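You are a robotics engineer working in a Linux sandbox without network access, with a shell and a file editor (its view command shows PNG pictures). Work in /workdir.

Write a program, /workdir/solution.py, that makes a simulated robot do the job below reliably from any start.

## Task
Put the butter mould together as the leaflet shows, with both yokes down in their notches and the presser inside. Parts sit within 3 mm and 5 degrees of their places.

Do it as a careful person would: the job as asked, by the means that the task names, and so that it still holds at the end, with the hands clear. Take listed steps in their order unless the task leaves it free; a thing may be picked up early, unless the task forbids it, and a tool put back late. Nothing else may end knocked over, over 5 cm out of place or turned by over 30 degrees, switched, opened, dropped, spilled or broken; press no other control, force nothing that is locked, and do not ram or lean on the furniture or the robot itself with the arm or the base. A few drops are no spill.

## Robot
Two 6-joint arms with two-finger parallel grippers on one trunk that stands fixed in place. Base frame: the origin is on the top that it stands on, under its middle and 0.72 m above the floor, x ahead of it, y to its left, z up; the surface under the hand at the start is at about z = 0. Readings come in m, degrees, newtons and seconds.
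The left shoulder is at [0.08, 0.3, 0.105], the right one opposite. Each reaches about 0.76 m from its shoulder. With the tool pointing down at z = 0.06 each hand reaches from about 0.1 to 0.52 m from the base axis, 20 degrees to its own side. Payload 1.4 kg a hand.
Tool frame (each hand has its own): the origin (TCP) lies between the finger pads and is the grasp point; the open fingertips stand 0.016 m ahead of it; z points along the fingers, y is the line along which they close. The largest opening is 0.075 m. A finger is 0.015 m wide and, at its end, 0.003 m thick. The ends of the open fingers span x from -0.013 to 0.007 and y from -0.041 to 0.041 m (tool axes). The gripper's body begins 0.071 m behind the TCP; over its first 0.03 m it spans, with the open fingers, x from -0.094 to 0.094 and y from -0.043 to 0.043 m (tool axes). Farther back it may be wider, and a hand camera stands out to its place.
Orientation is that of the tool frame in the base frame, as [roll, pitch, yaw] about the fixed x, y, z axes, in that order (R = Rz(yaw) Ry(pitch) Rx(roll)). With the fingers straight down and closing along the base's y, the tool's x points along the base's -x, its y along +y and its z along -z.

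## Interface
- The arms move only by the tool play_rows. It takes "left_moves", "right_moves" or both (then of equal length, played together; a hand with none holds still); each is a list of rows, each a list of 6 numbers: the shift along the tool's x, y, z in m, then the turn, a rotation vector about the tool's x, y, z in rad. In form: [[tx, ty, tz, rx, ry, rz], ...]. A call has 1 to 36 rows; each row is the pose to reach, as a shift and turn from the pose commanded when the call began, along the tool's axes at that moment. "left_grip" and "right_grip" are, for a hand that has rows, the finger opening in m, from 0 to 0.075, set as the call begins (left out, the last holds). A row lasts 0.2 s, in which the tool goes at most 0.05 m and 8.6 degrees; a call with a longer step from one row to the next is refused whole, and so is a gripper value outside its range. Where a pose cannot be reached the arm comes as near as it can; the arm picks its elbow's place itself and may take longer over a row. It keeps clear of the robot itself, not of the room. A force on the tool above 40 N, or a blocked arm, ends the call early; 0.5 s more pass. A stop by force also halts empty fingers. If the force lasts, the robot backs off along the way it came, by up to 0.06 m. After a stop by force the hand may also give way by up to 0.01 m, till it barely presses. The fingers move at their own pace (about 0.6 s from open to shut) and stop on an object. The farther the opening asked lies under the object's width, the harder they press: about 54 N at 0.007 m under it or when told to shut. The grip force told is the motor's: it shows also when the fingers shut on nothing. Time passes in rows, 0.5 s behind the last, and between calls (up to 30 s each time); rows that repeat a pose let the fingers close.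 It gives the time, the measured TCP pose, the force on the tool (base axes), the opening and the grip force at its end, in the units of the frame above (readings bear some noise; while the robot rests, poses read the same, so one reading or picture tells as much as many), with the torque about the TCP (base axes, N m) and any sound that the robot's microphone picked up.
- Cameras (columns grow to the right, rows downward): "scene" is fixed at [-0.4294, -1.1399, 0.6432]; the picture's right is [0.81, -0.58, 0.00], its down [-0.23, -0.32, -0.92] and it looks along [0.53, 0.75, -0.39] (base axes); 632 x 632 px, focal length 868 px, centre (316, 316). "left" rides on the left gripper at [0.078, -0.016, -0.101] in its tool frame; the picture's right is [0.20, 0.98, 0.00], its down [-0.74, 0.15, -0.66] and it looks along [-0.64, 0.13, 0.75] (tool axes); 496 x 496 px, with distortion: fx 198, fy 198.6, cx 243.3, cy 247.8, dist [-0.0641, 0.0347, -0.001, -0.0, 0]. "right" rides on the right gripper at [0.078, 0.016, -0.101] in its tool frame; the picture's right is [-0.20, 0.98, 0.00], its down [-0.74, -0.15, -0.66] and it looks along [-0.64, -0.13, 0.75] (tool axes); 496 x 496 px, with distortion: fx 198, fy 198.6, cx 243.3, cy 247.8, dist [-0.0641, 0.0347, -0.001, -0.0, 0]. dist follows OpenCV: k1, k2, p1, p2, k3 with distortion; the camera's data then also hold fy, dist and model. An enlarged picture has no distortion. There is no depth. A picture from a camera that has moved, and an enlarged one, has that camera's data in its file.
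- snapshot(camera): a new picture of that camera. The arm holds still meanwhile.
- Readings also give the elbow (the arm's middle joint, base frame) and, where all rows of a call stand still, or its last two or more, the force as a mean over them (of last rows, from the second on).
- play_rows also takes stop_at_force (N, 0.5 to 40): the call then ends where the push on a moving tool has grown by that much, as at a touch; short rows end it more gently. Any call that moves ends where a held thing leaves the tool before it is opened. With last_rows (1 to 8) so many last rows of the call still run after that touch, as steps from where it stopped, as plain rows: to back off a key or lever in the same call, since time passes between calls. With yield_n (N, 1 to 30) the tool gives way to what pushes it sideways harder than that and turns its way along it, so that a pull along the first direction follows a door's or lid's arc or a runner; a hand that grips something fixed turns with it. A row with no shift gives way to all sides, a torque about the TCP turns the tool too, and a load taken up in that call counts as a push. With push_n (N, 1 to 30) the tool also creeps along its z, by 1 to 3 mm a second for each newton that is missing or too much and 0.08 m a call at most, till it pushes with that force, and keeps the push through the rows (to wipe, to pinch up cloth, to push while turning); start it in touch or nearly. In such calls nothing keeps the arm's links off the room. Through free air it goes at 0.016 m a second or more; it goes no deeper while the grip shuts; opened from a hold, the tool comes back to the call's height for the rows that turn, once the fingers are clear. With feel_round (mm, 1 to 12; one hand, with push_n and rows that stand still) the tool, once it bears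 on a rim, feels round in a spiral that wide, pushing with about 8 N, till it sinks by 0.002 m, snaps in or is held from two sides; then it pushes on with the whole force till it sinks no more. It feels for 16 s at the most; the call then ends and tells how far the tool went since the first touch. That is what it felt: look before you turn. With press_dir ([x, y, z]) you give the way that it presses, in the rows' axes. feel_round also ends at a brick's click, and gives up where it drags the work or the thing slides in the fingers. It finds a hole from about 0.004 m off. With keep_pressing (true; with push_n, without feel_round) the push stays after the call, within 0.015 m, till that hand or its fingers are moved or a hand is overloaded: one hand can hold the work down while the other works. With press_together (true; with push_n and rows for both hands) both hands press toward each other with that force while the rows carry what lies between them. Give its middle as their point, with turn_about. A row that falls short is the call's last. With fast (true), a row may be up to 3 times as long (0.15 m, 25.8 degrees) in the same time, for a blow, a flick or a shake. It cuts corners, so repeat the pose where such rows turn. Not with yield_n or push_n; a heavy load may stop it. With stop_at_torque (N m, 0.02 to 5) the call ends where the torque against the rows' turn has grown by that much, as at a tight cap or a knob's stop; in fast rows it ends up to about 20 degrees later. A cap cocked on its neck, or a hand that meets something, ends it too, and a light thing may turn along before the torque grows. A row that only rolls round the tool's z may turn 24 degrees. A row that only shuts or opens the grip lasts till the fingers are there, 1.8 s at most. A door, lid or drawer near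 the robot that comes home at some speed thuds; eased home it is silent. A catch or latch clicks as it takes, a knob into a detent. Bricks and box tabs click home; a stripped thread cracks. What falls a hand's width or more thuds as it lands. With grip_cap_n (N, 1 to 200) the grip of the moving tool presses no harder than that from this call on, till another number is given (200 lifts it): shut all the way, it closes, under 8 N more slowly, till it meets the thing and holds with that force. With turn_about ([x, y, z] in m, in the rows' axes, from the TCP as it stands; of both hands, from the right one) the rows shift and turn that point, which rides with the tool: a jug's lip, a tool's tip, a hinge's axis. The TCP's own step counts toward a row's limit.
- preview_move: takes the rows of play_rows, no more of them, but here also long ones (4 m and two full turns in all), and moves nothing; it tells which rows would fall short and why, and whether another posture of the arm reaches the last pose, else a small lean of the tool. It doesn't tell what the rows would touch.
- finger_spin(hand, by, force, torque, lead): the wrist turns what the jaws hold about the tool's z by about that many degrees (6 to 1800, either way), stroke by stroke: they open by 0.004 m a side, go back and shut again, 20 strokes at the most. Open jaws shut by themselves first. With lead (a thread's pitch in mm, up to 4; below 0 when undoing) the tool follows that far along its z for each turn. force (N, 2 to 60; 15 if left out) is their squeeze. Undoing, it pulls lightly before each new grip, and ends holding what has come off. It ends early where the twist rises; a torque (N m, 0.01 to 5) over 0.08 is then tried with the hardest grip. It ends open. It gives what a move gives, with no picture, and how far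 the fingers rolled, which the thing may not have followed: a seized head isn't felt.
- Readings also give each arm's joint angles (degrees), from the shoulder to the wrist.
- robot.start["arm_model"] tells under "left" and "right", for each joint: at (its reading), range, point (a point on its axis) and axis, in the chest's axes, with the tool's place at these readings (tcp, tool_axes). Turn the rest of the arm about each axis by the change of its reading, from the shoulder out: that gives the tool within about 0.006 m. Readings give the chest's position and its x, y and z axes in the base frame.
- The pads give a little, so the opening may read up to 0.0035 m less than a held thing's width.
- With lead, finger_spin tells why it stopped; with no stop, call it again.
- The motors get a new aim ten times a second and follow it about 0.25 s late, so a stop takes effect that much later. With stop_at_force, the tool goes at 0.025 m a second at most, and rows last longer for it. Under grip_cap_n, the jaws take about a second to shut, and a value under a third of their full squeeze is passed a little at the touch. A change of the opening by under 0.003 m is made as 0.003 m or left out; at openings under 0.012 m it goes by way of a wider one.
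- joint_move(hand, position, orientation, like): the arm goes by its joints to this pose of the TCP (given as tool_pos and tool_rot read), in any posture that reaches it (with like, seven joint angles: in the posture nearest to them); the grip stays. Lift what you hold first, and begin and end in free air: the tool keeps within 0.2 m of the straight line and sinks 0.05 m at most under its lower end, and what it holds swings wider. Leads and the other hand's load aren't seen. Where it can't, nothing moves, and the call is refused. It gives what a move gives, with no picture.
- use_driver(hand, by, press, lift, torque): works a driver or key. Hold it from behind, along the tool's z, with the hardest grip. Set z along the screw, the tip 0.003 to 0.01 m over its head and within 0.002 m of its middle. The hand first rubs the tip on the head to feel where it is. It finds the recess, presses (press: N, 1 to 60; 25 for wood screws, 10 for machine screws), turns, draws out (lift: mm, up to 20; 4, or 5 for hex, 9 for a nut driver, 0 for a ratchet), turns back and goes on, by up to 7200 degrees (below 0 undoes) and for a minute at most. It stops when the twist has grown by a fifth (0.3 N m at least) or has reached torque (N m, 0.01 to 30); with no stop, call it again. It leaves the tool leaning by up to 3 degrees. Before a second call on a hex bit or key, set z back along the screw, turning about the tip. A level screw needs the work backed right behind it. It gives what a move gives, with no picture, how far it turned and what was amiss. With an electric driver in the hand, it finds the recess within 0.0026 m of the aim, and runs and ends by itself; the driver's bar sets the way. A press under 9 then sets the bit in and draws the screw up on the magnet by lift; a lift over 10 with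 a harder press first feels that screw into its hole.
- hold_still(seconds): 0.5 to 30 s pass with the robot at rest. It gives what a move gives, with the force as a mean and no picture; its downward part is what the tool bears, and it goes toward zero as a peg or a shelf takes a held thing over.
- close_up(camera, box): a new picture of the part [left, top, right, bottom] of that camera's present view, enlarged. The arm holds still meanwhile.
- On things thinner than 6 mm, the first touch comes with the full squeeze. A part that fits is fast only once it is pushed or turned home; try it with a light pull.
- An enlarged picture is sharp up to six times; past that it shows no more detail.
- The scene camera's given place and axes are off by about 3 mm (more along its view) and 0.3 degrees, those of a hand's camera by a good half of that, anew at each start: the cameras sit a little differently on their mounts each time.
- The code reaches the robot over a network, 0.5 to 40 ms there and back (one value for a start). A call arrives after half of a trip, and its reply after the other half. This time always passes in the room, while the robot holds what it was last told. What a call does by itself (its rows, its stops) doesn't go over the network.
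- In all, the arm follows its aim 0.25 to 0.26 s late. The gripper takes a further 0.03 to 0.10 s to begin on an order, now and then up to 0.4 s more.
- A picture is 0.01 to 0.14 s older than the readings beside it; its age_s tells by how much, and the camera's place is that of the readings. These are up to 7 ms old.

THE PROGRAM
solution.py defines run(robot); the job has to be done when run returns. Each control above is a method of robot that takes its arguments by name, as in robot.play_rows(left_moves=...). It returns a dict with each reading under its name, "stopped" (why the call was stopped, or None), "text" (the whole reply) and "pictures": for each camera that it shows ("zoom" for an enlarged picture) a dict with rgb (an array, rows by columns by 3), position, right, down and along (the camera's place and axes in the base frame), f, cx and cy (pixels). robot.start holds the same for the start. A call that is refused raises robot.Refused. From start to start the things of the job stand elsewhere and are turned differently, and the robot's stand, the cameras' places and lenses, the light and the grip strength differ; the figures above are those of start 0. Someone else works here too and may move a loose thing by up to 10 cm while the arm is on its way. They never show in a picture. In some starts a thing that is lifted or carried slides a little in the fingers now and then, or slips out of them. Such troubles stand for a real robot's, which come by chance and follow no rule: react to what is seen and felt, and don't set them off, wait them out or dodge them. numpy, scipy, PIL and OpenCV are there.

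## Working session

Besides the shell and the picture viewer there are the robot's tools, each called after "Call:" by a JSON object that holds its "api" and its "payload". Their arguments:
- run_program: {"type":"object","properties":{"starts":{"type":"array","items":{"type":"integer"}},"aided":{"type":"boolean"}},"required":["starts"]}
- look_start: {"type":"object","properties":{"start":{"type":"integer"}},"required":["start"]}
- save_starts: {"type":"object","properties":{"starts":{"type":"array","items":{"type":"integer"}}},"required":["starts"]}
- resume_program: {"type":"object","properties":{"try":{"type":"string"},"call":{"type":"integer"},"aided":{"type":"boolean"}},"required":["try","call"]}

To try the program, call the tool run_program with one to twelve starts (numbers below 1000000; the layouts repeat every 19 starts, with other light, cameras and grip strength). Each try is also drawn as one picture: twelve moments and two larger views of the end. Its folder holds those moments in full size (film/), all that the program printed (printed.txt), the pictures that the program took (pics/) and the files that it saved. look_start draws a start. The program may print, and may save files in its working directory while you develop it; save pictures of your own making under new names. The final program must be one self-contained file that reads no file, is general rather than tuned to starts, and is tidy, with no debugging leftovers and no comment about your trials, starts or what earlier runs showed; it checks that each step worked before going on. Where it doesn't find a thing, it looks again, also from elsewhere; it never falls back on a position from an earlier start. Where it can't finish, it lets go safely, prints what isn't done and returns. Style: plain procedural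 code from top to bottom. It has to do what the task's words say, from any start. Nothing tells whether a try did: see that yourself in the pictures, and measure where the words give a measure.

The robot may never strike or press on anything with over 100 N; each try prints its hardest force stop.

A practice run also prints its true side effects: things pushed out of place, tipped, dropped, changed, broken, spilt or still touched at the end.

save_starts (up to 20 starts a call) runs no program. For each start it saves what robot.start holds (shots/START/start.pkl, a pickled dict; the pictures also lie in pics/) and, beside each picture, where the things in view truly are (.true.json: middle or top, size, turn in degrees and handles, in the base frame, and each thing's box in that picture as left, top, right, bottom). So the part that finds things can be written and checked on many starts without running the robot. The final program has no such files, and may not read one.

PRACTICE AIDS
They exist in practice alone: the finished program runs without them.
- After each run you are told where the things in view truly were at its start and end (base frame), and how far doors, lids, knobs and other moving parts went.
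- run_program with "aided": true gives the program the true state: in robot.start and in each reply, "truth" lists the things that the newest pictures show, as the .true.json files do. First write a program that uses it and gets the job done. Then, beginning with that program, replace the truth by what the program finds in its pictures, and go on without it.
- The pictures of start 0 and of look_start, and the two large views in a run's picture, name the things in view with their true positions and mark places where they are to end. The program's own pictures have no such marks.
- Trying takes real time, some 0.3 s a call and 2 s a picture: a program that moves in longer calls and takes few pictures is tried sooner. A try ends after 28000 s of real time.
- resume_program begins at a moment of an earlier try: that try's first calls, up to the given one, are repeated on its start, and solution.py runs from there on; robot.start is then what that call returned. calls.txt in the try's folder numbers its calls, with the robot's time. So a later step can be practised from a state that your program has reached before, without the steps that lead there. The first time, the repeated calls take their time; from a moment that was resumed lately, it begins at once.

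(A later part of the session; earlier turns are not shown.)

```bash
cd /workdir && ls && ls src dev runs && wc -l src/*.py && cat src/a_geom.py
```

```text
__pycache__
dev
pics
runs
shots
solution.py
src
start0
dev:
R.pkl
__pycache__
a.png
arm_err.py
b.png
build.sh
crop.py
debug.py
dim_base.png
dim_end.png
dim_pres.png
dim_side.png
dim_yoke.png
dims.py
ed.py
err.pkl
f0.png
f1.png
f10.png
f11.png
f12.png
f13.png
f14.png
f15.png
f16.png
f17.png
f18.png
f2.png
f3.png
f4.png
f5.png
f6.png
f7.png
f8.png
f9.png
kin0.py
l0.png
l13.png
l2.png
l7.png
lg.sh
lib.py
m.py
m0.png
m1.png
m2.png
mont.py
overlay.py
reach.py
rect.py
src_v1
t1.py
t2.py
t_find.py
t_leaf.py
t_plan.py
t_slack.py
tones.py
vis0.py
x_endtest.py
x_survey.py

runs:
002_start3
003_start1
004_start1
004_start2
005_start1
005_start11
005_start12
005_start8
006_start1
007_start1
008_start0
008_start1
009_start1
010_start1
011_start2
011_start4
012_start2
013_start2
014_start2
015_start2

src:
a_geom.py
b_vision.py
c_motion.py
d_plan.py
e_job.py
f_steps.py
  253 src/a_geom.py
  505 src/b_vision.py
  175 src/c_motion.py
  293 src/d_plan.py
   64 src/e_job.py
  289 src/f_steps.py
 1579 total
"""Put the butter mould together: two sides, two ends, two yokes, the presser.

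The parts are known shapes. Their edges are matched to the pictures, which
tells both where they are and how far the arms are from what they read. Each
part is then led into its place along a path on which the fit guides it.

Lengths are in metres and angles in radians, except that at() and the tables
of shapes and paths are in millimetres, and turn() and these tables in degrees.
"""
import copy
import itertools

import cv2
import numpy as np
from numpy.linalg import inv, norm
from scipy.ndimage import distance_transform_edt, gaussian_filter1d, maximum_filter1d
from scipy.spatial.transform import Rotation

MM = 1e-3
DEG = np.pi / 180
HANDS = ("left", "right")


class Setback(Exception):
    """A step did not work. The job goes on from how things then stand."""


# ---------------------------------------------------------------- geometry

def at(x=0, y=0, z=0):
    pose = np.eye(4)
    pose[:3, 3] = x * MM, y * MM, z * MM
    return pose


def spin(axis, angle):
    """Poses turned about axis 0, 1 or 2, one for each angle."""
    angle = np.asarray(angle, float)
    pose = np.tile(np.eye(4), angle.shape + (1, 1))
    a, b = (axis + 1) % 3, (axis + 2) % 3
    pose[..., a, a] = pose[..., b, b] = np.cos(angle)
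    pose[..., b, a] = np.sin(angle)
    pose[..., a, b] = -np.sin(angle)
    return pose


def turn(x=0, y=0, z=0):
    return spin(2, z * DEG) @ spin(1, y * DEG) @ spin(0, x * DEG)


def pose_of(twist):
    """The pose for a shift and a rotation vector."""
    pose = np.eye(4)
    pose[:3, :3] = Rotation.from_rotvec(twist[3:]).as_matrix()
    pose[:3, 3] = twist[:3]
    return pose


def levelled(pose, z):
    """A pose stood upright at this height."""
    return at(*pose[:2, 3] / MM, z / MM) @ spin(2, np.arctan2(pose[1, 0], pose[0, 0]))


def twist_of(pose):
    return np.concatenate([pose[..., :3, 3], Rotation.from_matrix(pose[..., :3, :3]).as_rotvec()], -1)


def moved(pose, points):
    return points @ np.swapaxes(pose[..., :3, :3], -1, -2) + pose[..., None, :3, 3]


def corners(box):
    return np.array(list(itertools.product(*box)))


def lattice(box, step):
    """Points on the faces of a box, no farther apart than step."""
    axes = [np.linspace(lo, hi, int(np.ceil((hi - lo) / step)) + 1) for lo, hi in box]
    points = corners(axes)
    return points[np.isclose(points[:, :, None], np.asarray(box)).any((1, 2))]


# -------------------------------------------------------------- kinematics

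JOINT_LOW = np.array([-115, -45, 20, -87, -75, -117]) * DEG
JOINT_HIGH = np.array([115, 105, 155, 87, 75, 117]) * DEG


def arm_frames(arm, q):
    """Frames of the upper arm, the forearm, the wrist and the tool at joint angles q."""
    shoulder = arm["foot"] @ spin(2, q[..., 0]) @ at(20) @ spin(1, q[..., 1])
    forearm = shoulder @ at(z=264) @ spin(1, q[..., 2])
    wrist = forearm @ at(-60, 0, 245) @ spin(1, q[..., 3]) @ at(z=74)
    return shoulder, forearm, wrist, wrist @ spin(0, q[..., 4]) @ spin(2, q[..., 5]) @ at(44, 0, 166)


def tool_at(arm, q):
    return arm_frames(arm, q)[3]


def joints_for(arm, tool):
    """Joint angles for tool poses, elbow up; NaN where a pose is out of reach."""
    wrist = inv(arm["foot"]) @ tool @ at(-44, 0, -166)
    x, y, z = (wrist[..., i, 3] for i in range(3))
    swing = np.arctan2(y, x)
    axes = spin(2, -swing) @ wrist
    pitch = np.arctan2(axes[..., 0, 2], axes[..., 2, 2]) % (2 * np.pi)
    out = np.hypot(x, y) - 0.020 - 0.074 * np.sin(pitch)
    up = z - 0.074 * np.cos(pitch)
    upper, fore = 0.264, np.hypot(0.245, 0.060)
    cosine = (out ** 2 + up ** 2 - upper ** 2 - fore ** 2) / (2 * upper * fore)
    bend = np.arccos(np.where(np.abs(cosine) < 1, cosine, np.nan))
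    shoulder = np.arctan2(out, up) - np.arctan2(fore * np.sin(bend), upper + fore * np.cos(bend))
    elbow = bend + np.arctan2(0.060, 0.245)
    return np.stack([swing, shoulder, elbow, pitch - shoulder - elbow,
                     -np.arcsin(np.clip(axes[..., 1, 2], -1, 1)),
                     np.arctan2(axes[..., 1, 0], axes[..., 1, 1])], -1)


def jacobian(arm, q, point=np.eye(4)):
    """Twist of a frame fixed to the tool, in its own axes, for each joint's turn."""
    here = inv(tool_at(arm, q) @ point)
    return twist_of(here @ tool_at(arm, q + 1e-5 * np.eye(6)) @ point).T / 1e-5


# ------------------------------------------------------------------ shapes
# A part's frame has its origin in the middle of its underside, x along its
# length and z up. A tone is the log brightness of a face that looks up, that
# of an upright face, and the log ratio of red to blue, all against the bench.

def span(middle, width):
    return [middle - width / 2, middle + width / 2]


def block(length, width, height):
    return [span(0, length), span(0, width), [0, height]]


def make_shape(tone, solid, cut=(), extra=()):
    """Boxes and edge samples of solid less cut; extra boxes only hide and obstruct."""
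    solid, cut, extra = (np.reshape(b, (-1, 3, 2)) * MM for b in (solid, cut, extra))
    grid = [np.unique(np.concatenate([solid, cut])[:, axis]) for axis in range(3)]
    cells = np.stack(np.meshgrid(*[(g[1:] + g[:-1]) / 2 for g in grid], indexing="ij"), -1)[..., None, :]
    in_solid, in_cut = (((cells > b[..., 0]) & (cells < b[..., 1])).all(-1).any(-1) for b in (solid, cut))
    full = in_solid & ~in_cut

    boxes, covered = [], ~full
    for low in np.argwhere(full):
        if not covered[tuple(low)]:
            high = low + 1
            for axis, step in enumerate(np.eye(3, dtype=int)):
                while high[axis] < full.shape[axis] and full[tuple(map(slice, low, high + step))].all():
                    high += step
            covered[tuple(map(slice, low, high))] = True
            boxes.append([[g[a], g[b]] for g, a, b in zip(grid, low, high)])

    points, along, outward, edge = [], [], [], []
    for a in range(3):
        b, c = (a + 1) % 3, (a + 2) % 3
        padded = np.pad(full, 1).transpose(a, b, c)
        for j, k in np.ndindex(len(grid[b]), len(grid[c])):
            start = 0
            for around, run in itertools.groupby(map(tuple, padded[:, j:j + 2, k:k + 2].reshape(-1, 4))):
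                stop = start + len(list(run))
                if sum(around) % 2:
                    first, last = grid[a][start - 1], grid[a][stop - 1]
                    count = max(min(7, int((last - first) / MM)), int((last - first) / (4 * MM)))
                    away = np.array([0, *(np.array(around) @ [[1, 1], [1, -1], [-1, 1], [-1, -1]])])
                    edge += [len(edge)] * count
                    for place in np.linspace(first, last, count + 2)[1:-1]:
                        points.append(np.roll([place, grid[b][j], grid[c][k]], a))
                        along.append(np.eye(3)[a])
                        outward.append(np.roll(away, a))
                start = stop
    boxes = np.concatenate([boxes, extra])
    return {"tone": tone, "boxes": boxes, "points": np.array(points), "along": np.array(along),
            "outward": np.array(outward, float), "edge": np.array(edge), "hull": np.concatenate([solid, extra]),
            "bounds": np.stack([boxes[..., 0].min(0), boxes[..., 1].max(0)], -1),
            "skin": np.vstack([lattice(box, 16 * MM) for box in np.concatenate([solid, extra])])}


BOTH = (1, -1)
SHAPES = {
    "base": make_shape((0.41, -0.10, 0.56), [block(204, 108, 22)],
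                       [[span(0, 184.8), span(36 * s, 12.8), [12, 22]] for s in BOTH]
                       + [[span(60 * s, 10.8), span(0, 72), [12, 22]] for s in BOTH]),
    "side": make_shape((0.39, -0.08, 0.60), [block(184, 12, 75)],
                       [[span(60 * s, 11), [-6, -2], [0, 75]] for s in BOTH]
                       + [[span(78 * s, 15), span(0, 12), [67, 75]] for s in BOTH]),
    "end": make_shape((0.04, -0.39, 0.94), [block(66.8, 10, 75)]),
    "yoke": make_shape((-0.19, -0.70, 0.58), [block(109, 14, 38)], [block(85, 14, 22)]),
    "presser": make_shape((0.25, -0.09, 0.68), [block(108, 58, 14)],
                          extra=[block(20, 20, 70), [span(0, 26), span(0, 26), [68, 100]]]),
    "side rack": make_shape((-0.70, -0.80, 0.63), [block(212, 86, 18)]),
    "end rack": make_shape((-0.62, -0.80, 0.63), [block(95, 80, 18)]),
    "leaflet": make_shape((0.75, 0.75, 0.10), [[span(0, 420), [0, 305], [0, 2]]]),
}
THINGS = ("base", "side rack", "end rack", "leaflet", "presser",
          "side 1", "side 2", "end 1", "end 2", "yoke 1", "yoke 2")
FIXED = ("side rack", "end rack", "leaflet")
IN_RACK = {"side rack": {"side 1": at(0, 28, 8), "side 2": at(0, -28, 8)},
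           "end rack": {"end 1": at(0, 26, 8), "end 2": at(0, -26, 8)}}
LEAFLET_LEAN = turn(x=60, z=-90)

# The places of the parts in the base's frame, in the leaflet's order. The
# sides' housings look inward.
SEATS = {
    "side": [turn(z=a) @ at(0, 36, 12) for a in (0, 180)],
    "end": [turn(z=a) @ at(0, 60, 12) for a in (90, 270)],
    "yoke": [turn(z=a) @ at(0, 78, 57) for a in (90, 270)],
    "presser": [at(z=22)],
}
# Turns that leave a part looking the same.
SAME = {"side": [turn()], "end": [turn(), turn(z=180)], "yoke": [turn(), turn(z=180)],
        "presser": [turn(), turn(z=180)]}


def kind_of(name):
    return name.rstrip(" 12")


def shape_of(name):
    return SHAPES[kind_of(name)]


# One finger in the tool's frame, from its inner face outward.
FINGER = np.array([[x, y, z] for x, thick, z in [(7, 4, 17), (-9, 4, 17), (20, 17, -55), (22, 17, -72),
                                                 (-44, 12, -42), (-70, 17, -68)]
                   for y in (0, thick)]) * MM

# The arm as balls (x, y, z, radius) in the frames that arm_frames() gives.
FINGER_BALLS = np.array([[x, radius, z, radius] for z, back, front, radius in
                         [(14, -7, 5, 2), (4, -13, 6, 2.6), (-6, -18, 7, 3.3), (-18, -25, 9, 4.2),
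                          (-30, -32, 10, 5), (-44, -40, 12, 6), (-58, -53, 14, 7)]
                         for x in np.linspace(back, front, int((front - back) / 14) + 2)]) * MM
LINK_BALLS = [np.array(balls) * MM for balls in (
    [[0, 0, z, 45] for z in (120, 155, 190, 225, 264)],
    [[-40, 0, 0, 50]] + [[-60, 0, z, 40] for z in (35, 70, 105, 140, 175, 210, 245)],
    [[0, 0, -35, 42], [0, 0, 0, 40], [-35, 0, 0, 40], [-65, 0, 0, 40]],
    [[x, y, -78, 14] for x in np.linspace(-82, 6, 5) for y in np.linspace(-43, 43, 5)]
    + [[-44, 0, z, 34] for z in (-105, -135)] + [[0, 0, -128, 16], [25, 0, -124, 16], [52, 0, -120, 18], [85, 0, -110, 30]])]


def fingers(opening):
    return [(FINGER + [0, opening / 2, 0]) * [1, s, 1] for s in BOTH]


def arm_balls(arm, q, opening):
    """Middles, at joint angles q, and radii of the balls that cover the arm."""
    jaws = [(FINGER_BALLS + [0, opening / 2, 0, 0]) * [1, s, 1, 1] for s in BOTH]
    links = LINK_BALLS[:3] + [np.vstack(LINK_BALLS[3:] + jaws)]
    middles = [moved(frame, balls[:, :3]) for frame, balls in zip(arm_frames(arm, q), links)]
    return np.concatenate(middles, -2), np.vstack(links)[:, 3]
```

```bash
cd /workdir && cat src/b_vision.py
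```

```text
# ------------------------------------------------------------------ belief
# The belief holds the poses of the things, for each camera the offsets of its
# arm's joints and a further slack of its pose, and one covariance over all of
# these. A thing that is on a hand or on the base has its pose in that frame.

CAMERAS = HANDS + ("scene",)
SLOT = {key: np.arange(6) + 6 * i for i, key in enumerate(
    [(camera, part) for camera in CAMERAS for part in ("offset", "slack")] + list(THINGS))}


def spread(x, y, z, about_x, about_y, about_z, frame=np.eye(4)):
    """Covariance of a twist with these deviations along and about the axes of a frame."""
    deviations = np.array([x * MM, y * MM, z * MM, about_x * DEG, about_y * DEG, about_z * DEG])
    axes = np.kron(np.eye(2), frame[:3, :3])
    axes[:3, 3:] = np.cross(frame[:3, 3], frame[:3, :3].T).T
    return axes @ np.diag(deviations ** 2) @ axes.T


def lying_spread(pose, shift, yaw):
    """Covariance, in its own axes, of a thing that may shift and turn on the bench."""
    level = np.eye(4)
    level[:3, :3] = pose[:3, :3].T
    return spread(shift, shift, 0.02 * shift, 0.02 * yaw, 0.02 * yaw, yaw, level)


SLACK = spread(2, 2, 2, 0.35, 0.35, 0.35)


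def new_belief(arms):
    belief = {"pose": {}, "on": {}, "cov": np.eye(6 * len(SLOT)) * 1e-10,
              "offset": {camera: np.zeros(6) for camera in CAMERAS},
              "slack": {camera: np.zeros(6) for camera in CAMERAS}}
    for hand, arm in arms.items():
        to_joints = inv(jacobian(arm, arm["q"]))
        widen(belief, (hand, "offset"),
              to_joints @ spread(5, 5, 5, 2.2, 2.2, 2.5) @ to_joints.T + np.eye(6) * (0.3 * DEG) ** 2)
        widen(belief, (hand, "slack"), SLACK)
    widen(belief, ("scene", "slack"), spread(3, 3, 5, 0.3, 0.3, 0.3))
    return belief


def widen(belief, key, cov):
    belief["cov"][np.ix_(SLOT[key], SLOT[key])] += cov


def fade(belief, key, kept, cov):
    """Keep only this share of what is known of an unknown; the rest has this covariance."""
    belief["cov"][SLOT[key]] *= kept
    belief["cov"][:, SLOT[key]] *= kept
    widen(belief, key, (1 - kept ** 2) * cov)


def put(belief, name, pose, cov, on=None):
    belief["pose"][name] = pose
    belief["on"][name] = on
    fade(belief, name, 0, cov)


def corrected(belief, change):
    belief = copy.deepcopy(belief)
    for camera, part in itertools.product(CAMERAS, ("offset", "slack")):
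        belief[part][camera] += change[SLOT[camera, part]]
    for name, pose in belief["pose"].items():
        belief["pose"][name] = pose @ pose_of(change[SLOT[name]])
    return belief


def standing(belief):
    """The poses in the robot's frame of the things that no hand holds."""
    return {name: belief["pose"]["base"] @ pose if belief["on"][name] else pose
            for name, pose in belief["pose"].items() if belief["on"][name] not in HANDS}


def true_tool(belief, arm, q):
    return tool_at(arm, q + belief["offset"][arm["hand"]]) @ pose_of(belief["slack"][arm["hand"]])


def motor_joints(belief, arm, tool):
    """What the joints have to read for the tool to be truly at these poses."""
    return joints_for(arm, tool @ inv(pose_of(belief["slack"][arm["hand"]]))) - belief["offset"][arm["hand"]]


# ---------------------------------------------------------------- pictures

def camera_pose(picture):
    pose = np.eye(4)
    pose[:3, :3] = Rotation.from_matrix(np.transpose([picture[k] for k in ("right", "down", "along")])).as_matrix()
    pose[:3, 3] = picture["position"]
    return pose


def as_tones(logs):
    return np.stack([logs.mean(-1), logs[..., 0] - logs[..., 2]], -1)


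def make_view(camera, picture, arms):
    """A picture with its camera, its tones against the bench, and what the robot leaves open of it."""
    colours = cv2.GaussianBlur(picture["rgb"].astype(np.float32), (0, 0), 0.7) + 12
    arm = arms.get(camera)
    view = {"camera": camera, "arms": copy.deepcopy(arms), "colours": colours, "given": camera_pose(picture),
            "f": picture["f"], "centre": np.array([picture["cx"], picture["cy"]]) - 0.5}
    hidden = np.zeros(colours.shape[:2], np.uint8)
    if arm:
        view["arms"][camera]["q"] = joints_for(arm, view["given"] @ inv(arm["mount"]))
        palm = corners([[-0.1, 0.021], [-0.058, 0.058], [-0.13, -0.066]])
        for points in fingers(arm["width"]) + [palm]:
            paint(hidden, view, moved(inv(arm["mount"]), points))
        rays = pixel_rays(view, np.indices(hidden.shape)[::-1].reshape(2, -1).T) @ arm["mount"][:3, :3].T
        hidden[(rays[:, 2] < -0.45 * rays[:, 0]).reshape(hidden.shape)] = 1
    for other in arms.values():
        if other is not arm:
            middles, radii = arm_balls(other, other["q"], other["width"])
            middles = moved(inv(view["given"]), np.vstack([middles, other["foot"][:3, 3]]))
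            for middle, radius in zip(middles, [*radii, 0.06]):
                if middle[2] > 0.1:
                    cv2.circle(hidden, project(view, middle).astype(int), int(radius * view["f"] / middle[2]), 1, -1)
    view["open"] = cv2.erode(1 - hidden, np.ones((7, 7), np.uint8), borderValue=0) > 0
    tones = as_tones(np.log(colours))
    grey = view["open"] & (np.abs(tones[..., 1]) < 0.2) & (np.abs(tones[..., 0] - 4.6) < 0.5)
    view["tones"] = tones - (np.median(tones[grey], 0) if grey.sum() > 500 else np.float32([4.65, 0]))
    return view


def from_world(belief, view):
    """The pose of the robot's frame in that of the view's camera."""
    arm = view["arms"].get(view["camera"])
    if arm:
        return inv(true_tool(belief, arm, arm["q"]) @ arm["mount"])
    return inv(view["given"] @ pose_of(belief["slack"][view["camera"]]))


def project(view, points):
    return points[..., :2] / np.maximum(points[..., 2:], 0.01) * view["f"] + view["centre"]


def pixel_rays(view, pixels):
    return np.c_[(pixels - view["centre"]) / view["f"], np.ones(len(pixels))]


def paint(mask, view, points):
    if points[:, 2].max() > 0.02:
        cv2.fillConvexPoly(mask, cv2.convexHull(project(view, points).round().astype(np.int32)), 1)


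def lookup(layer, pixels):
    """Values of a layer at pixels; outside it, those of its rim."""
    column = np.clip(pixels[..., 0] + 0.5, 0, layer.shape[1] - 1).astype(int)
    row = np.clip(pixels[..., 1] + 0.5, 0, layer.shape[0] - 1).astype(int)
    return layer[row, column]


def in_camera(belief, view):
    """The poses of the known things in the camera's frame, and the direction of up."""
    world = from_world(belief, view)
    poses = {name: world @ pose for name, pose in standing(belief).items()}
    for arm in view["arms"].values():
        if arm["load"]:
            poses[arm["load"]] = world @ true_tool(belief, arm, arm["q"]) @ belief["pose"][arm["load"]]
    return poses, world[:3, 2]


def cast(poses, up, rays):
    """For rays from the camera: how far the first thing is, in ray lengths, and its tone there."""
    reach = np.full(len(rays), np.inf)
    tone = np.zeros((len(rays), 2))
    for name, pose in poses.items():
        shape = shape_of(name)
        eye = inv(pose)[:3, 3]
        pace = 1 / (rays @ pose[:3, :3] + 1e-12)
        ends = (shape["bounds"] - eye[:, None]) * pace[:, :, None]
        near = np.flatnonzero(ends.min(2).max(1).clip(0) < ends.max(2).min(1))
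        ends = (shape["boxes"] - eye[:, None]) * pace[near, None, :, None]
        entries = ends.min(3)
        entry = entries.max(2)
        entry[(entry > ends.max(3).min(2)) | (entry < 0)] = np.inf
        first = entry.argmin(1)
        hit = entry.min(1) < reach[near]
        which = near[hit]
        axis = entries[hit, first[hit]].argmax(1)
        reach[which] = entry.min(1)[hit]
        lit = (-np.sign(pace[which, axis]) * (up @ pose[:3, :3])[axis]).clip(0)
        if name == "base":
            lit *= eye[2] + reach[which] / pace[which, 2] > 0.02
        top, upright, red = shape["tone"]
        tone[which] = np.c_[upright + (top - upright) * lit, np.full(len(which), red)]
    return reach, tone


def visible_edges(belief, view, names):
    """The edge samples of these things that should show, with the step in tone across each."""
    poses, up = in_camera(belief, view)
    edges = {"name": [], "index": [], "step": [], "axis": [], "fellows": [], "own": []}
    for name in names:
        shape, pose = shape_of(name), poses[name]
        points = moved(pose, shape["points"] + 0.1 * MM * shape["outward"])
        pixels = project(view, points)
        # The near half of what a hand holds lies before its fingers.
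        own = (belief["on"][name] == view["camera"]) & (moved(belief["pose"][name], shape["points"])[:, 0] > 15 * MM)
        own &= ((pixels > 8) & (pixels < len(view["open"]) - 8)).all(1)
        index = np.flatnonzero((points[:, 2] > 0.03) & (own | lookup(view["open"], pixels)))
        index = index[cast(poses, up, points[index])[0] > 1]
        pixels, normals, _ = edge_geometry(view, pose, shape, index)
        step = np.zeros((len(index), 2))
        for shown, scene in ((True, poses), (False, {name: pose})):
            rows = lookup(view["open"], pixels) == shown
            for way in BOTH:
                step[rows] += way * cast(scene, up, pixel_rays(view, (pixels + way * 1.3 * normals)[rows]))[1]
        strong = norm(step, axis=1) > 0.25
        index = index[strong]
        edges["name"] += [name] * len(index)
        edges["index"] += list(index)
        edges["step"] += list(step[strong])
        edges["axis"] += list(shape["along"][index].argmax(1))
        edges["fellows"] += list(np.bincount(shape["edge"][index])[shape["edge"][index]])
        edges["own"] += list(own[index])
    return {key: np.array(values) for key, values in edges.items()}


def edge_geometry(view, pose, shape, index):
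    """Pixels and normals of edge samples, and how a shift of the sample moves it along the normal."""
    points = moved(pose, shape["points"][index])
    pixels = project(view, points)
    along = project(view, points + MM * shape["along"][index] @ pose[:3, :3].T) - pixels
    normals = along[:, ::-1] * [1, -1] / (norm(along, axis=1, keepdims=True) + 1e-9)
    depth = np.maximum(points[:, 2:], 0.01)
    return pixels, normals, np.c_[normals, -(normals * points[:, :2] / depth).sum(1)] * view["f"] / depth


def linearise(belief, view, edges):
    """Pixels and normals of the edges, and their motion along the normals with each unknown."""
    poses, _ = in_camera(belief, view)
    count, camera = len(edges["name"]), view["camera"]
    carrier = inv(view["arms"][camera]["mount"]) if camera in HANDS else np.eye(4)
    pixels, normals, slope = np.zeros((count, 2)), np.zeros((count, 2)), np.zeros((count, 6 * len(SLOT)))
    for name in np.unique(edges["name"]):
        rows = np.flatnonzero(edges["name"] == name)
        shape, pose, index = shape_of(name), poses[name], edges["index"][rows]
        pixels[rows], normals[rows], pull = edge_geometry(view, pose, shape, index)
        movers = [(name, pose, 1), ((camera, "slack"), carrier, -1)]
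        on = belief["on"][name]
        if on:
            movers.append(((on, "slack") if on in HANDS else on, pose @ inv(belief["pose"][name]), 1))
        for key, frame, sign in movers:
            along = sign * pull @ frame[:3, :3]
            lever = moved(inv(frame) @ pose, shape["points"][index])
            slope[np.ix_(rows, SLOT[key])] += np.c_[along, np.cross(lever, along)]
    for hand, arm in view["arms"].items():
        slope[:, SLOT[hand, "offset"]] = slope[:, SLOT[hand, "slack"]] @ jacobian(arm, arm["q"])
    return pixels, normals, slope


def profiles(view, edges, pixels, normals, reach):
    """Along each normal, every half pixel within reach: the gradient in the expected direction."""
    offsets = np.arange(-2 * reach - 1, 2 * reach + 2) / 2
    line = pixels[:, None] + offsets[:, None] * normals[:, None]
    colours = 0
    for aside in (-1.2, 0, 1.2):
        spots = (line + aside * (normals[:, ::-1] * [1, -1])[:, None]).astype(np.float32)
        colours += cv2.remap(view["colours"], spots, None, cv2.INTER_CUBIC, borderMode=cv2.BORDER_REPLICATE)
    # A logarithm would shift an edge toward its dark side, so short profiles are only scaled.
    tones = as_tones(np.log(colours.clip(1)) if reach > 5 else colours / colours.mean(1, keepdims=True))
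    direction = edges["step"] * [0.7, 1]
    direction /= norm(direction, axis=1, keepdims=True)
    shown = lookup(view["open"], line[:, 1:-1]) | edges["own"][:, None]
    return ((tones[:, 2:] - tones[:, :-2]) * direction[:, None]).sum(2) * shown


def ridges(gradient):
    return (gradient > 0.02) & (gradient >= maximum_filter1d(gradient, 5, axis=1))


def rough_change(belief, view, edges, rows, unknowns, rng):
    """Search some unknowns, within their covariance, for the change that best lays these edges on the picture's."""
    change = np.zeros(6 * len(SLOT))
    if len(rows) < 10:
        return change
    rows = rng.permutation(rows)[:350]
    edges = {key: values[rows] for key, values in edges.items()}
    pixels, normals, slope = linearise(belief, view, edges)
    root = np.linalg.cholesky(belief["cov"][np.ix_(unknowns, unknowns)] + 1e-12 * np.eye(len(unknowns)))
    slope = slope[:, unknowns] @ root
    doubt = np.percentile(norm(slope, axis=1), 80)
    if doubt < 0.8:
        return change
    reach = int(min(4 * doubt + 4, 70))
    gradient = profiles(view, edges, pixels, normals, reach)
    marks = ridges(gradient) * (gradient / 0.07).clip(0, 1)
    marks[:, [0, -1]] = 0
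    tries = rng.normal(size=(2500, len(unknowns))) * 1.2
    tries[0] = 0
    for scatter in (0.45, 0.28, 0.17, 0.1, 0.06, 0.04):
        blur = 2 * max(0.7, 0.8 * scatter * doubt)
        worth = (gaussian_filter1d(marks, blur, axis=1) * blur * 2.5).clip(0, 1).astype(np.float32)
        bins = (2 * (tries @ slope.T + reach) + 0.5).clip(0, 4 * reach).astype(int)
        score = worth[np.arange(len(rows)), bins].mean(1) - 1.4 * (tries ** 2).sum(1) / len(rows)
        best = tries[np.argsort(-score)[:30]]
        tries = np.vstack([best, np.zeros(len(unknowns)),
                           np.repeat(best, 25, 0) + scatter * rng.normal(size=(750, len(unknowns)))])
    change[unknowns] = root @ best[0]
    return change


def nearest_ridges(view, edges, pixels, normals, reach):
    """How far along its normal each edge lies in the picture, and how clearly it shows."""
    gradient = profiles(view, edges, pixels, normals, reach + 1)
    offsets = np.arange(-2 * reach - 2, 2 * reach + 3) / 2
    worth = ridges(gradient) * gradient.clip(0, 0.15) * np.exp(-(offsets / reach) ** 2)
    peak = worth[:, 1:-1].argmax(1) + 1
    before, top, after = (gradient[np.arange(len(peak)), peak + i] for i in (-1, 0, 1))
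    fine = (0.25 * (before - after) / np.minimum(before - 2 * top + after, -1e-6)).clip(-0.5, 0.5)
    return offsets[peak] + fine, (top / 0.06).clip(0, 1) * (worth[:, 1:-1].max(1) > 0)


def share_found(found, axes):
    """The share of a thing's edges that were found; less if those of one direction are mostly missing."""
    by_axis = [found[axes == axis].mean() + 0.3 for axis in range(3) if (axes == axis).sum() >= 20]
    return min([found.sum() / max(len(found), 1)] + by_axis)


def match(prior, view, names, rng):
    """The belief after matching these things to the view, and for each: edges in view, and the share found."""
    nothing = copy.deepcopy(prior), {name: (0, 0.0) for name in names}
    edges = visible_edges(prior, view, names)
    if len(edges["name"]) < 10:
        return nothing
    rows = np.flatnonzero([prior["on"][name] not in HANDS for name in edges["name"]])
    change = rough_change(prior, view, edges, rows, np.r_[SLOT[view["camera"], "offset"], SLOT[view["camera"], "slack"]], rng)
    edges = visible_edges(corrected(prior, change), view, names)
    for name in sorted(names):
        rows = np.flatnonzero([name in (other, prior["on"][other]) for other in edges["name"]])
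        on = prior["on"][name]
        unknowns = np.r_[SLOT[name], SLOT[on, "slack"]] if on in HANDS and on != view["camera"] else SLOT[name]
        change += rough_change(corrected(prior, change), view, edges, rows, unknowns, rng)

    stiffness = inv(prior["cov"])
    for step, reach in enumerate((4, 3, 3, 2, 2, 2, 2)):
        belief = corrected(prior, change)
        if step in (0, 3):
            edges = visible_edges(belief, view, names)
            if len(edges["name"]) < 10:
                return nothing
        pixels, normals, slope = linearise(belief, view, edges)
        offset, clear = nearest_ridges(view, edges, pixels, normals, reach)
        # The samples of one edge share most of their error. The bevels of a part
        # close to the lens, and the leaflet's print, pass for their edges.
        blur = np.where(edges["own"], 2, 1) * np.where(edges["name"] == "leaflet", 2.2, 1)
        weight = clear / (1 + (3.5 * offset / reach) ** 2) / (0.4 + 0.1 * edges["fellows"]) / blur ** 4
        total = stiffness + slope.T @ (slope * weight[:, None])
        change += np.linalg.solve(total, slope.T @ (weight * offset) - stiffness @ change)
    belief = corrected(prior, change)
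    belief["cov"] = (inv(total) + inv(total).T) / 2
    found = (np.abs(offset) < np.where(edges["own"], 1.7, 1)) & (clear > 0.5)
    each = {name: edges["name"] == name for name in names}
    return belief, {name: (rows.sum(), share_found(found[rows], edges["axis"][rows])) for name, rows in each.items()}


def group_of(belief, name):
    """The things that go together under this name, with their poses in its frame."""
    return {name: np.eye(4), **{other: pose for other, pose in belief["pose"].items() if belief["on"][other] == name}}


def tally(seen, names):
    """How many edge samples of these things are in view, and the share of them found."""
    count = sum(seen[name][0] for name in names)
    return count, sum(seen[name][0] * seen[name][1] for name in names) / max(count, 1)


def loosened(belief, names):
    """The belief with room for these things to have been pushed, or to have slid in the fingers."""
    belief = copy.deepcopy(belief)
    for name in names:
        pose, on = belief["pose"][name], belief["on"][name]
        if on in HANDS:
            widen(belief, name, spread(5, 0, 5, 0, 7, 0, inv(pose)))
        else:
            widen(belief, name, spread(2, 2, 4, 2, 2, 1) if on else lying_spread(pose, 10, 6))
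    return belief


def update(state, view):
    """Take a view into the belief, and note in it which things it confirms and which it contradicts."""
    prior = state["belief"]
    names = [name for name in prior["pose"] if name != "leaflet" or not state["surveyed"]]

    def share(seen, name):
        return tally(seen, group_of(prior, name))[1]

    def below(limit):
        return [name for name in names if tally(seen, group_of(prior, name))[0] > 20 and share(seen, name) < limit]

    belief, seen = match(prior, view, names, state["rng"])
    doubtful = [name for name in below(0.72) if name not in FIXED]
    if doubtful:
        again = match(loosened(prior, doubtful), view, names, state["rng"])[1]
        shifted = [name for name in doubtful if share(again, name) > max(share(seen, name) + 0.12, 0.65)]
        if shifted:
            prior = loosened(prior, shifted)
            belief, seen = match(prior, view, names, state["rng"])
    astray = {member for name in below(0.5) for member in group_of(prior, name)}
    if astray:
        belief, again = match(prior, view, [name for name in names if name not in astray], state["rng"])
        seen.update(again)
    state["belief"] = belief
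    view["seen"] = seen
    view["confirms"] = {name for name in names if name not in astray and seen[name][0] >= 25}
    view["denies"] = {name for name in astray if seen[name][0] >= 40}


# ------------------------------------------------------------------ search

def outline_pairs(group, rest, face, margin):
    """Points just inside and just outside the faces of a resting group that look this way, and their tones."""
    inner, outer, tones = [], [], []
    for member, pose in group.items():
        shape, pose = shape_of(member), rest @ pose
        points, outward = moved(pose, shape["points"]), shape["outward"] @ pose[:3, :3].T
        rim = (points @ face > (points @ face).max() - 3 * MM) & (outward @ face > 0.5)
        for along in shape["along"].T:
            index = np.flatnonzero(rim & (along > 0))
            index = index[np.linspace(0, len(index) - 1, min(len(index), 14)).astype(int)]
            flat = (outward[index] - face) * margin
            inner += list(points[index] - flat)
            outer += list(points[index] + flat)
            tones += [shape["tone"][::2]] * len(index)
    return np.array(inner), np.array(outer), np.array(tones)


def explained(belief, view, but=()):
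    """The pixels that known things cover."""
    mask = np.zeros(view["open"].shape, np.uint8)
    for name, pose in in_camera(belief, view)[0].items():
        if name not in but:
            for box in shape_of(name)["boxes"]:
                paint(mask, view, moved(pose, corners(box)))
    return mask > 0


def likely_poses(belief, view, group, rest):
    """The poses on the bench at which the view best shows the outline of a resting group of things."""
    world = from_world(belief, view)
    free = view["open"] & ~explained(belief, view, group)
    layers = np.dstack([cv2.GaussianBlur(view["tones"], (0, 0), 0.8), free]).astype(np.float32)
    if "leaflet" in group:
        inner, outer, tones = outline_pairs(group, rest, rest[:3, 2], 9 * MM)
        spots, yaws = corners([np.arange(0.36, 0.7, 0.01), np.arange(-0.7, 0.7, 0.01), [0]]), np.arange(-36, 37, 3)
    else:
        inner, outer, tones = outline_pairs(group, rest, np.eye(3)[2], 3.5 * MM)
        spots, yaws = corners([np.arange(0.04, 0.66, 0.005), np.arange(-0.8, 0.8, 0.005), [0]]), np.arange(-88, 89, 4)
        middle = lookup(layers, project(view, moved(world, spots + [0, 0, inner[:, 2].min()])))
        spots = spots[(middle[:, 1] > 0.25) & (middle[:, 2] > 0)][:30000]
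    if len(spots) == 0:
        return []
    origins = moved(world, spots).astype(np.float32)[:, None]
    score = np.zeros((len(yaws), len(spots)))
    for i, yaw in enumerate(yaws):
        axes = (world @ turn(z=yaw))[:3, :3].T
        a, b = (cv2.remap(layers, project(view, origins + points @ axes).astype(np.float32), None, cv2.INTER_NEAREST)
                for points in (inner, outer))
        suits = (np.abs(a[..., 0] - tones[:, 0]) < 0.55) & (np.abs(a[..., 1] - tones[:, 1]) < 0.35) & (a[..., 2] > 0)
        score[i] = (suits * ((a - b)[..., :2].max(2) / 0.2).clip(0, 1)).mean(1)
    poses = []
    while len(poses) < 4 and score.max() > 0.3:
        i, j = np.unravel_index(score.argmax(), score.shape)
        poses.append(at(*spots[j] / MM) @ turn(z=yaws[i]) @ rest)
        score[np.ix_(np.abs((yaws - yaws[i] + 90) % 180 - 90) < 20, norm(spots - spots[j], axis=1) < 0.018)] = 0
    return poses


def tone_share(belief, view, name):
    """The share of a thing's visible surface that has about its tone in the view."""
    poses, up = in_camera(belief, view)
    shape = shape_of(name)
    inside = np.random.default_rng(0).uniform(*shape["bounds"].T, size=(400, 3))
    rays = moved(poses[name], inside)
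    reach, tone = cast(poses, up, rays)
    mine = np.isfinite(reach) & (cast({name: poses[name]}, up, rays)[0] <= reach) & lookup(view["open"], project(view, rays))
    error = np.abs(lookup(view["tones"], project(view, rays[mine])) - tone[mine])
    return (error < [0.6, 0.35]).all(1).sum() / max(mine.sum(), 1)


def search(state, view, name, rest):
    """Seek a thing that rests like this all over a view, and take it into the belief if it is there."""
    best, best_share = None, 0.55 if name == "leaflet" else 0.68
    group = {**group_of(state["belief"], name), **IN_RACK.get(name, {})}
    for pose in likely_poses(state["belief"], view, group, rest):
        trial = copy.deepcopy(state["belief"])
        for member, local in group.items():
            if trial["on"].get(member) != "base":
                put(trial, member, pose @ local, lying_spread(pose @ local, 10, 3))
        trial, seen = match(trial, view, list(group), state["rng"])
        count, share = tally(seen, group)
        expected = sum(len(shape_of(member)["points"]) for member in group)
        if share > best_share and count > 0.2 * expected and tone_share(trial, view, name) > 0.65:
            best, best_share = trial, share
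    if best:
        state["belief"] = best
    return best is not None


def relocate(state, view, name):
    """Seek a thing that is not where it was, or has not been seen yet."""
    rest = LEAFLET_LEAN if name == "leaflet" else levelled(state["belief"]["pose"].get(name, np.eye(4)), 0)
    return search(state, view, name, at(*-rest[:3, 3] / MM) @ rest)
```

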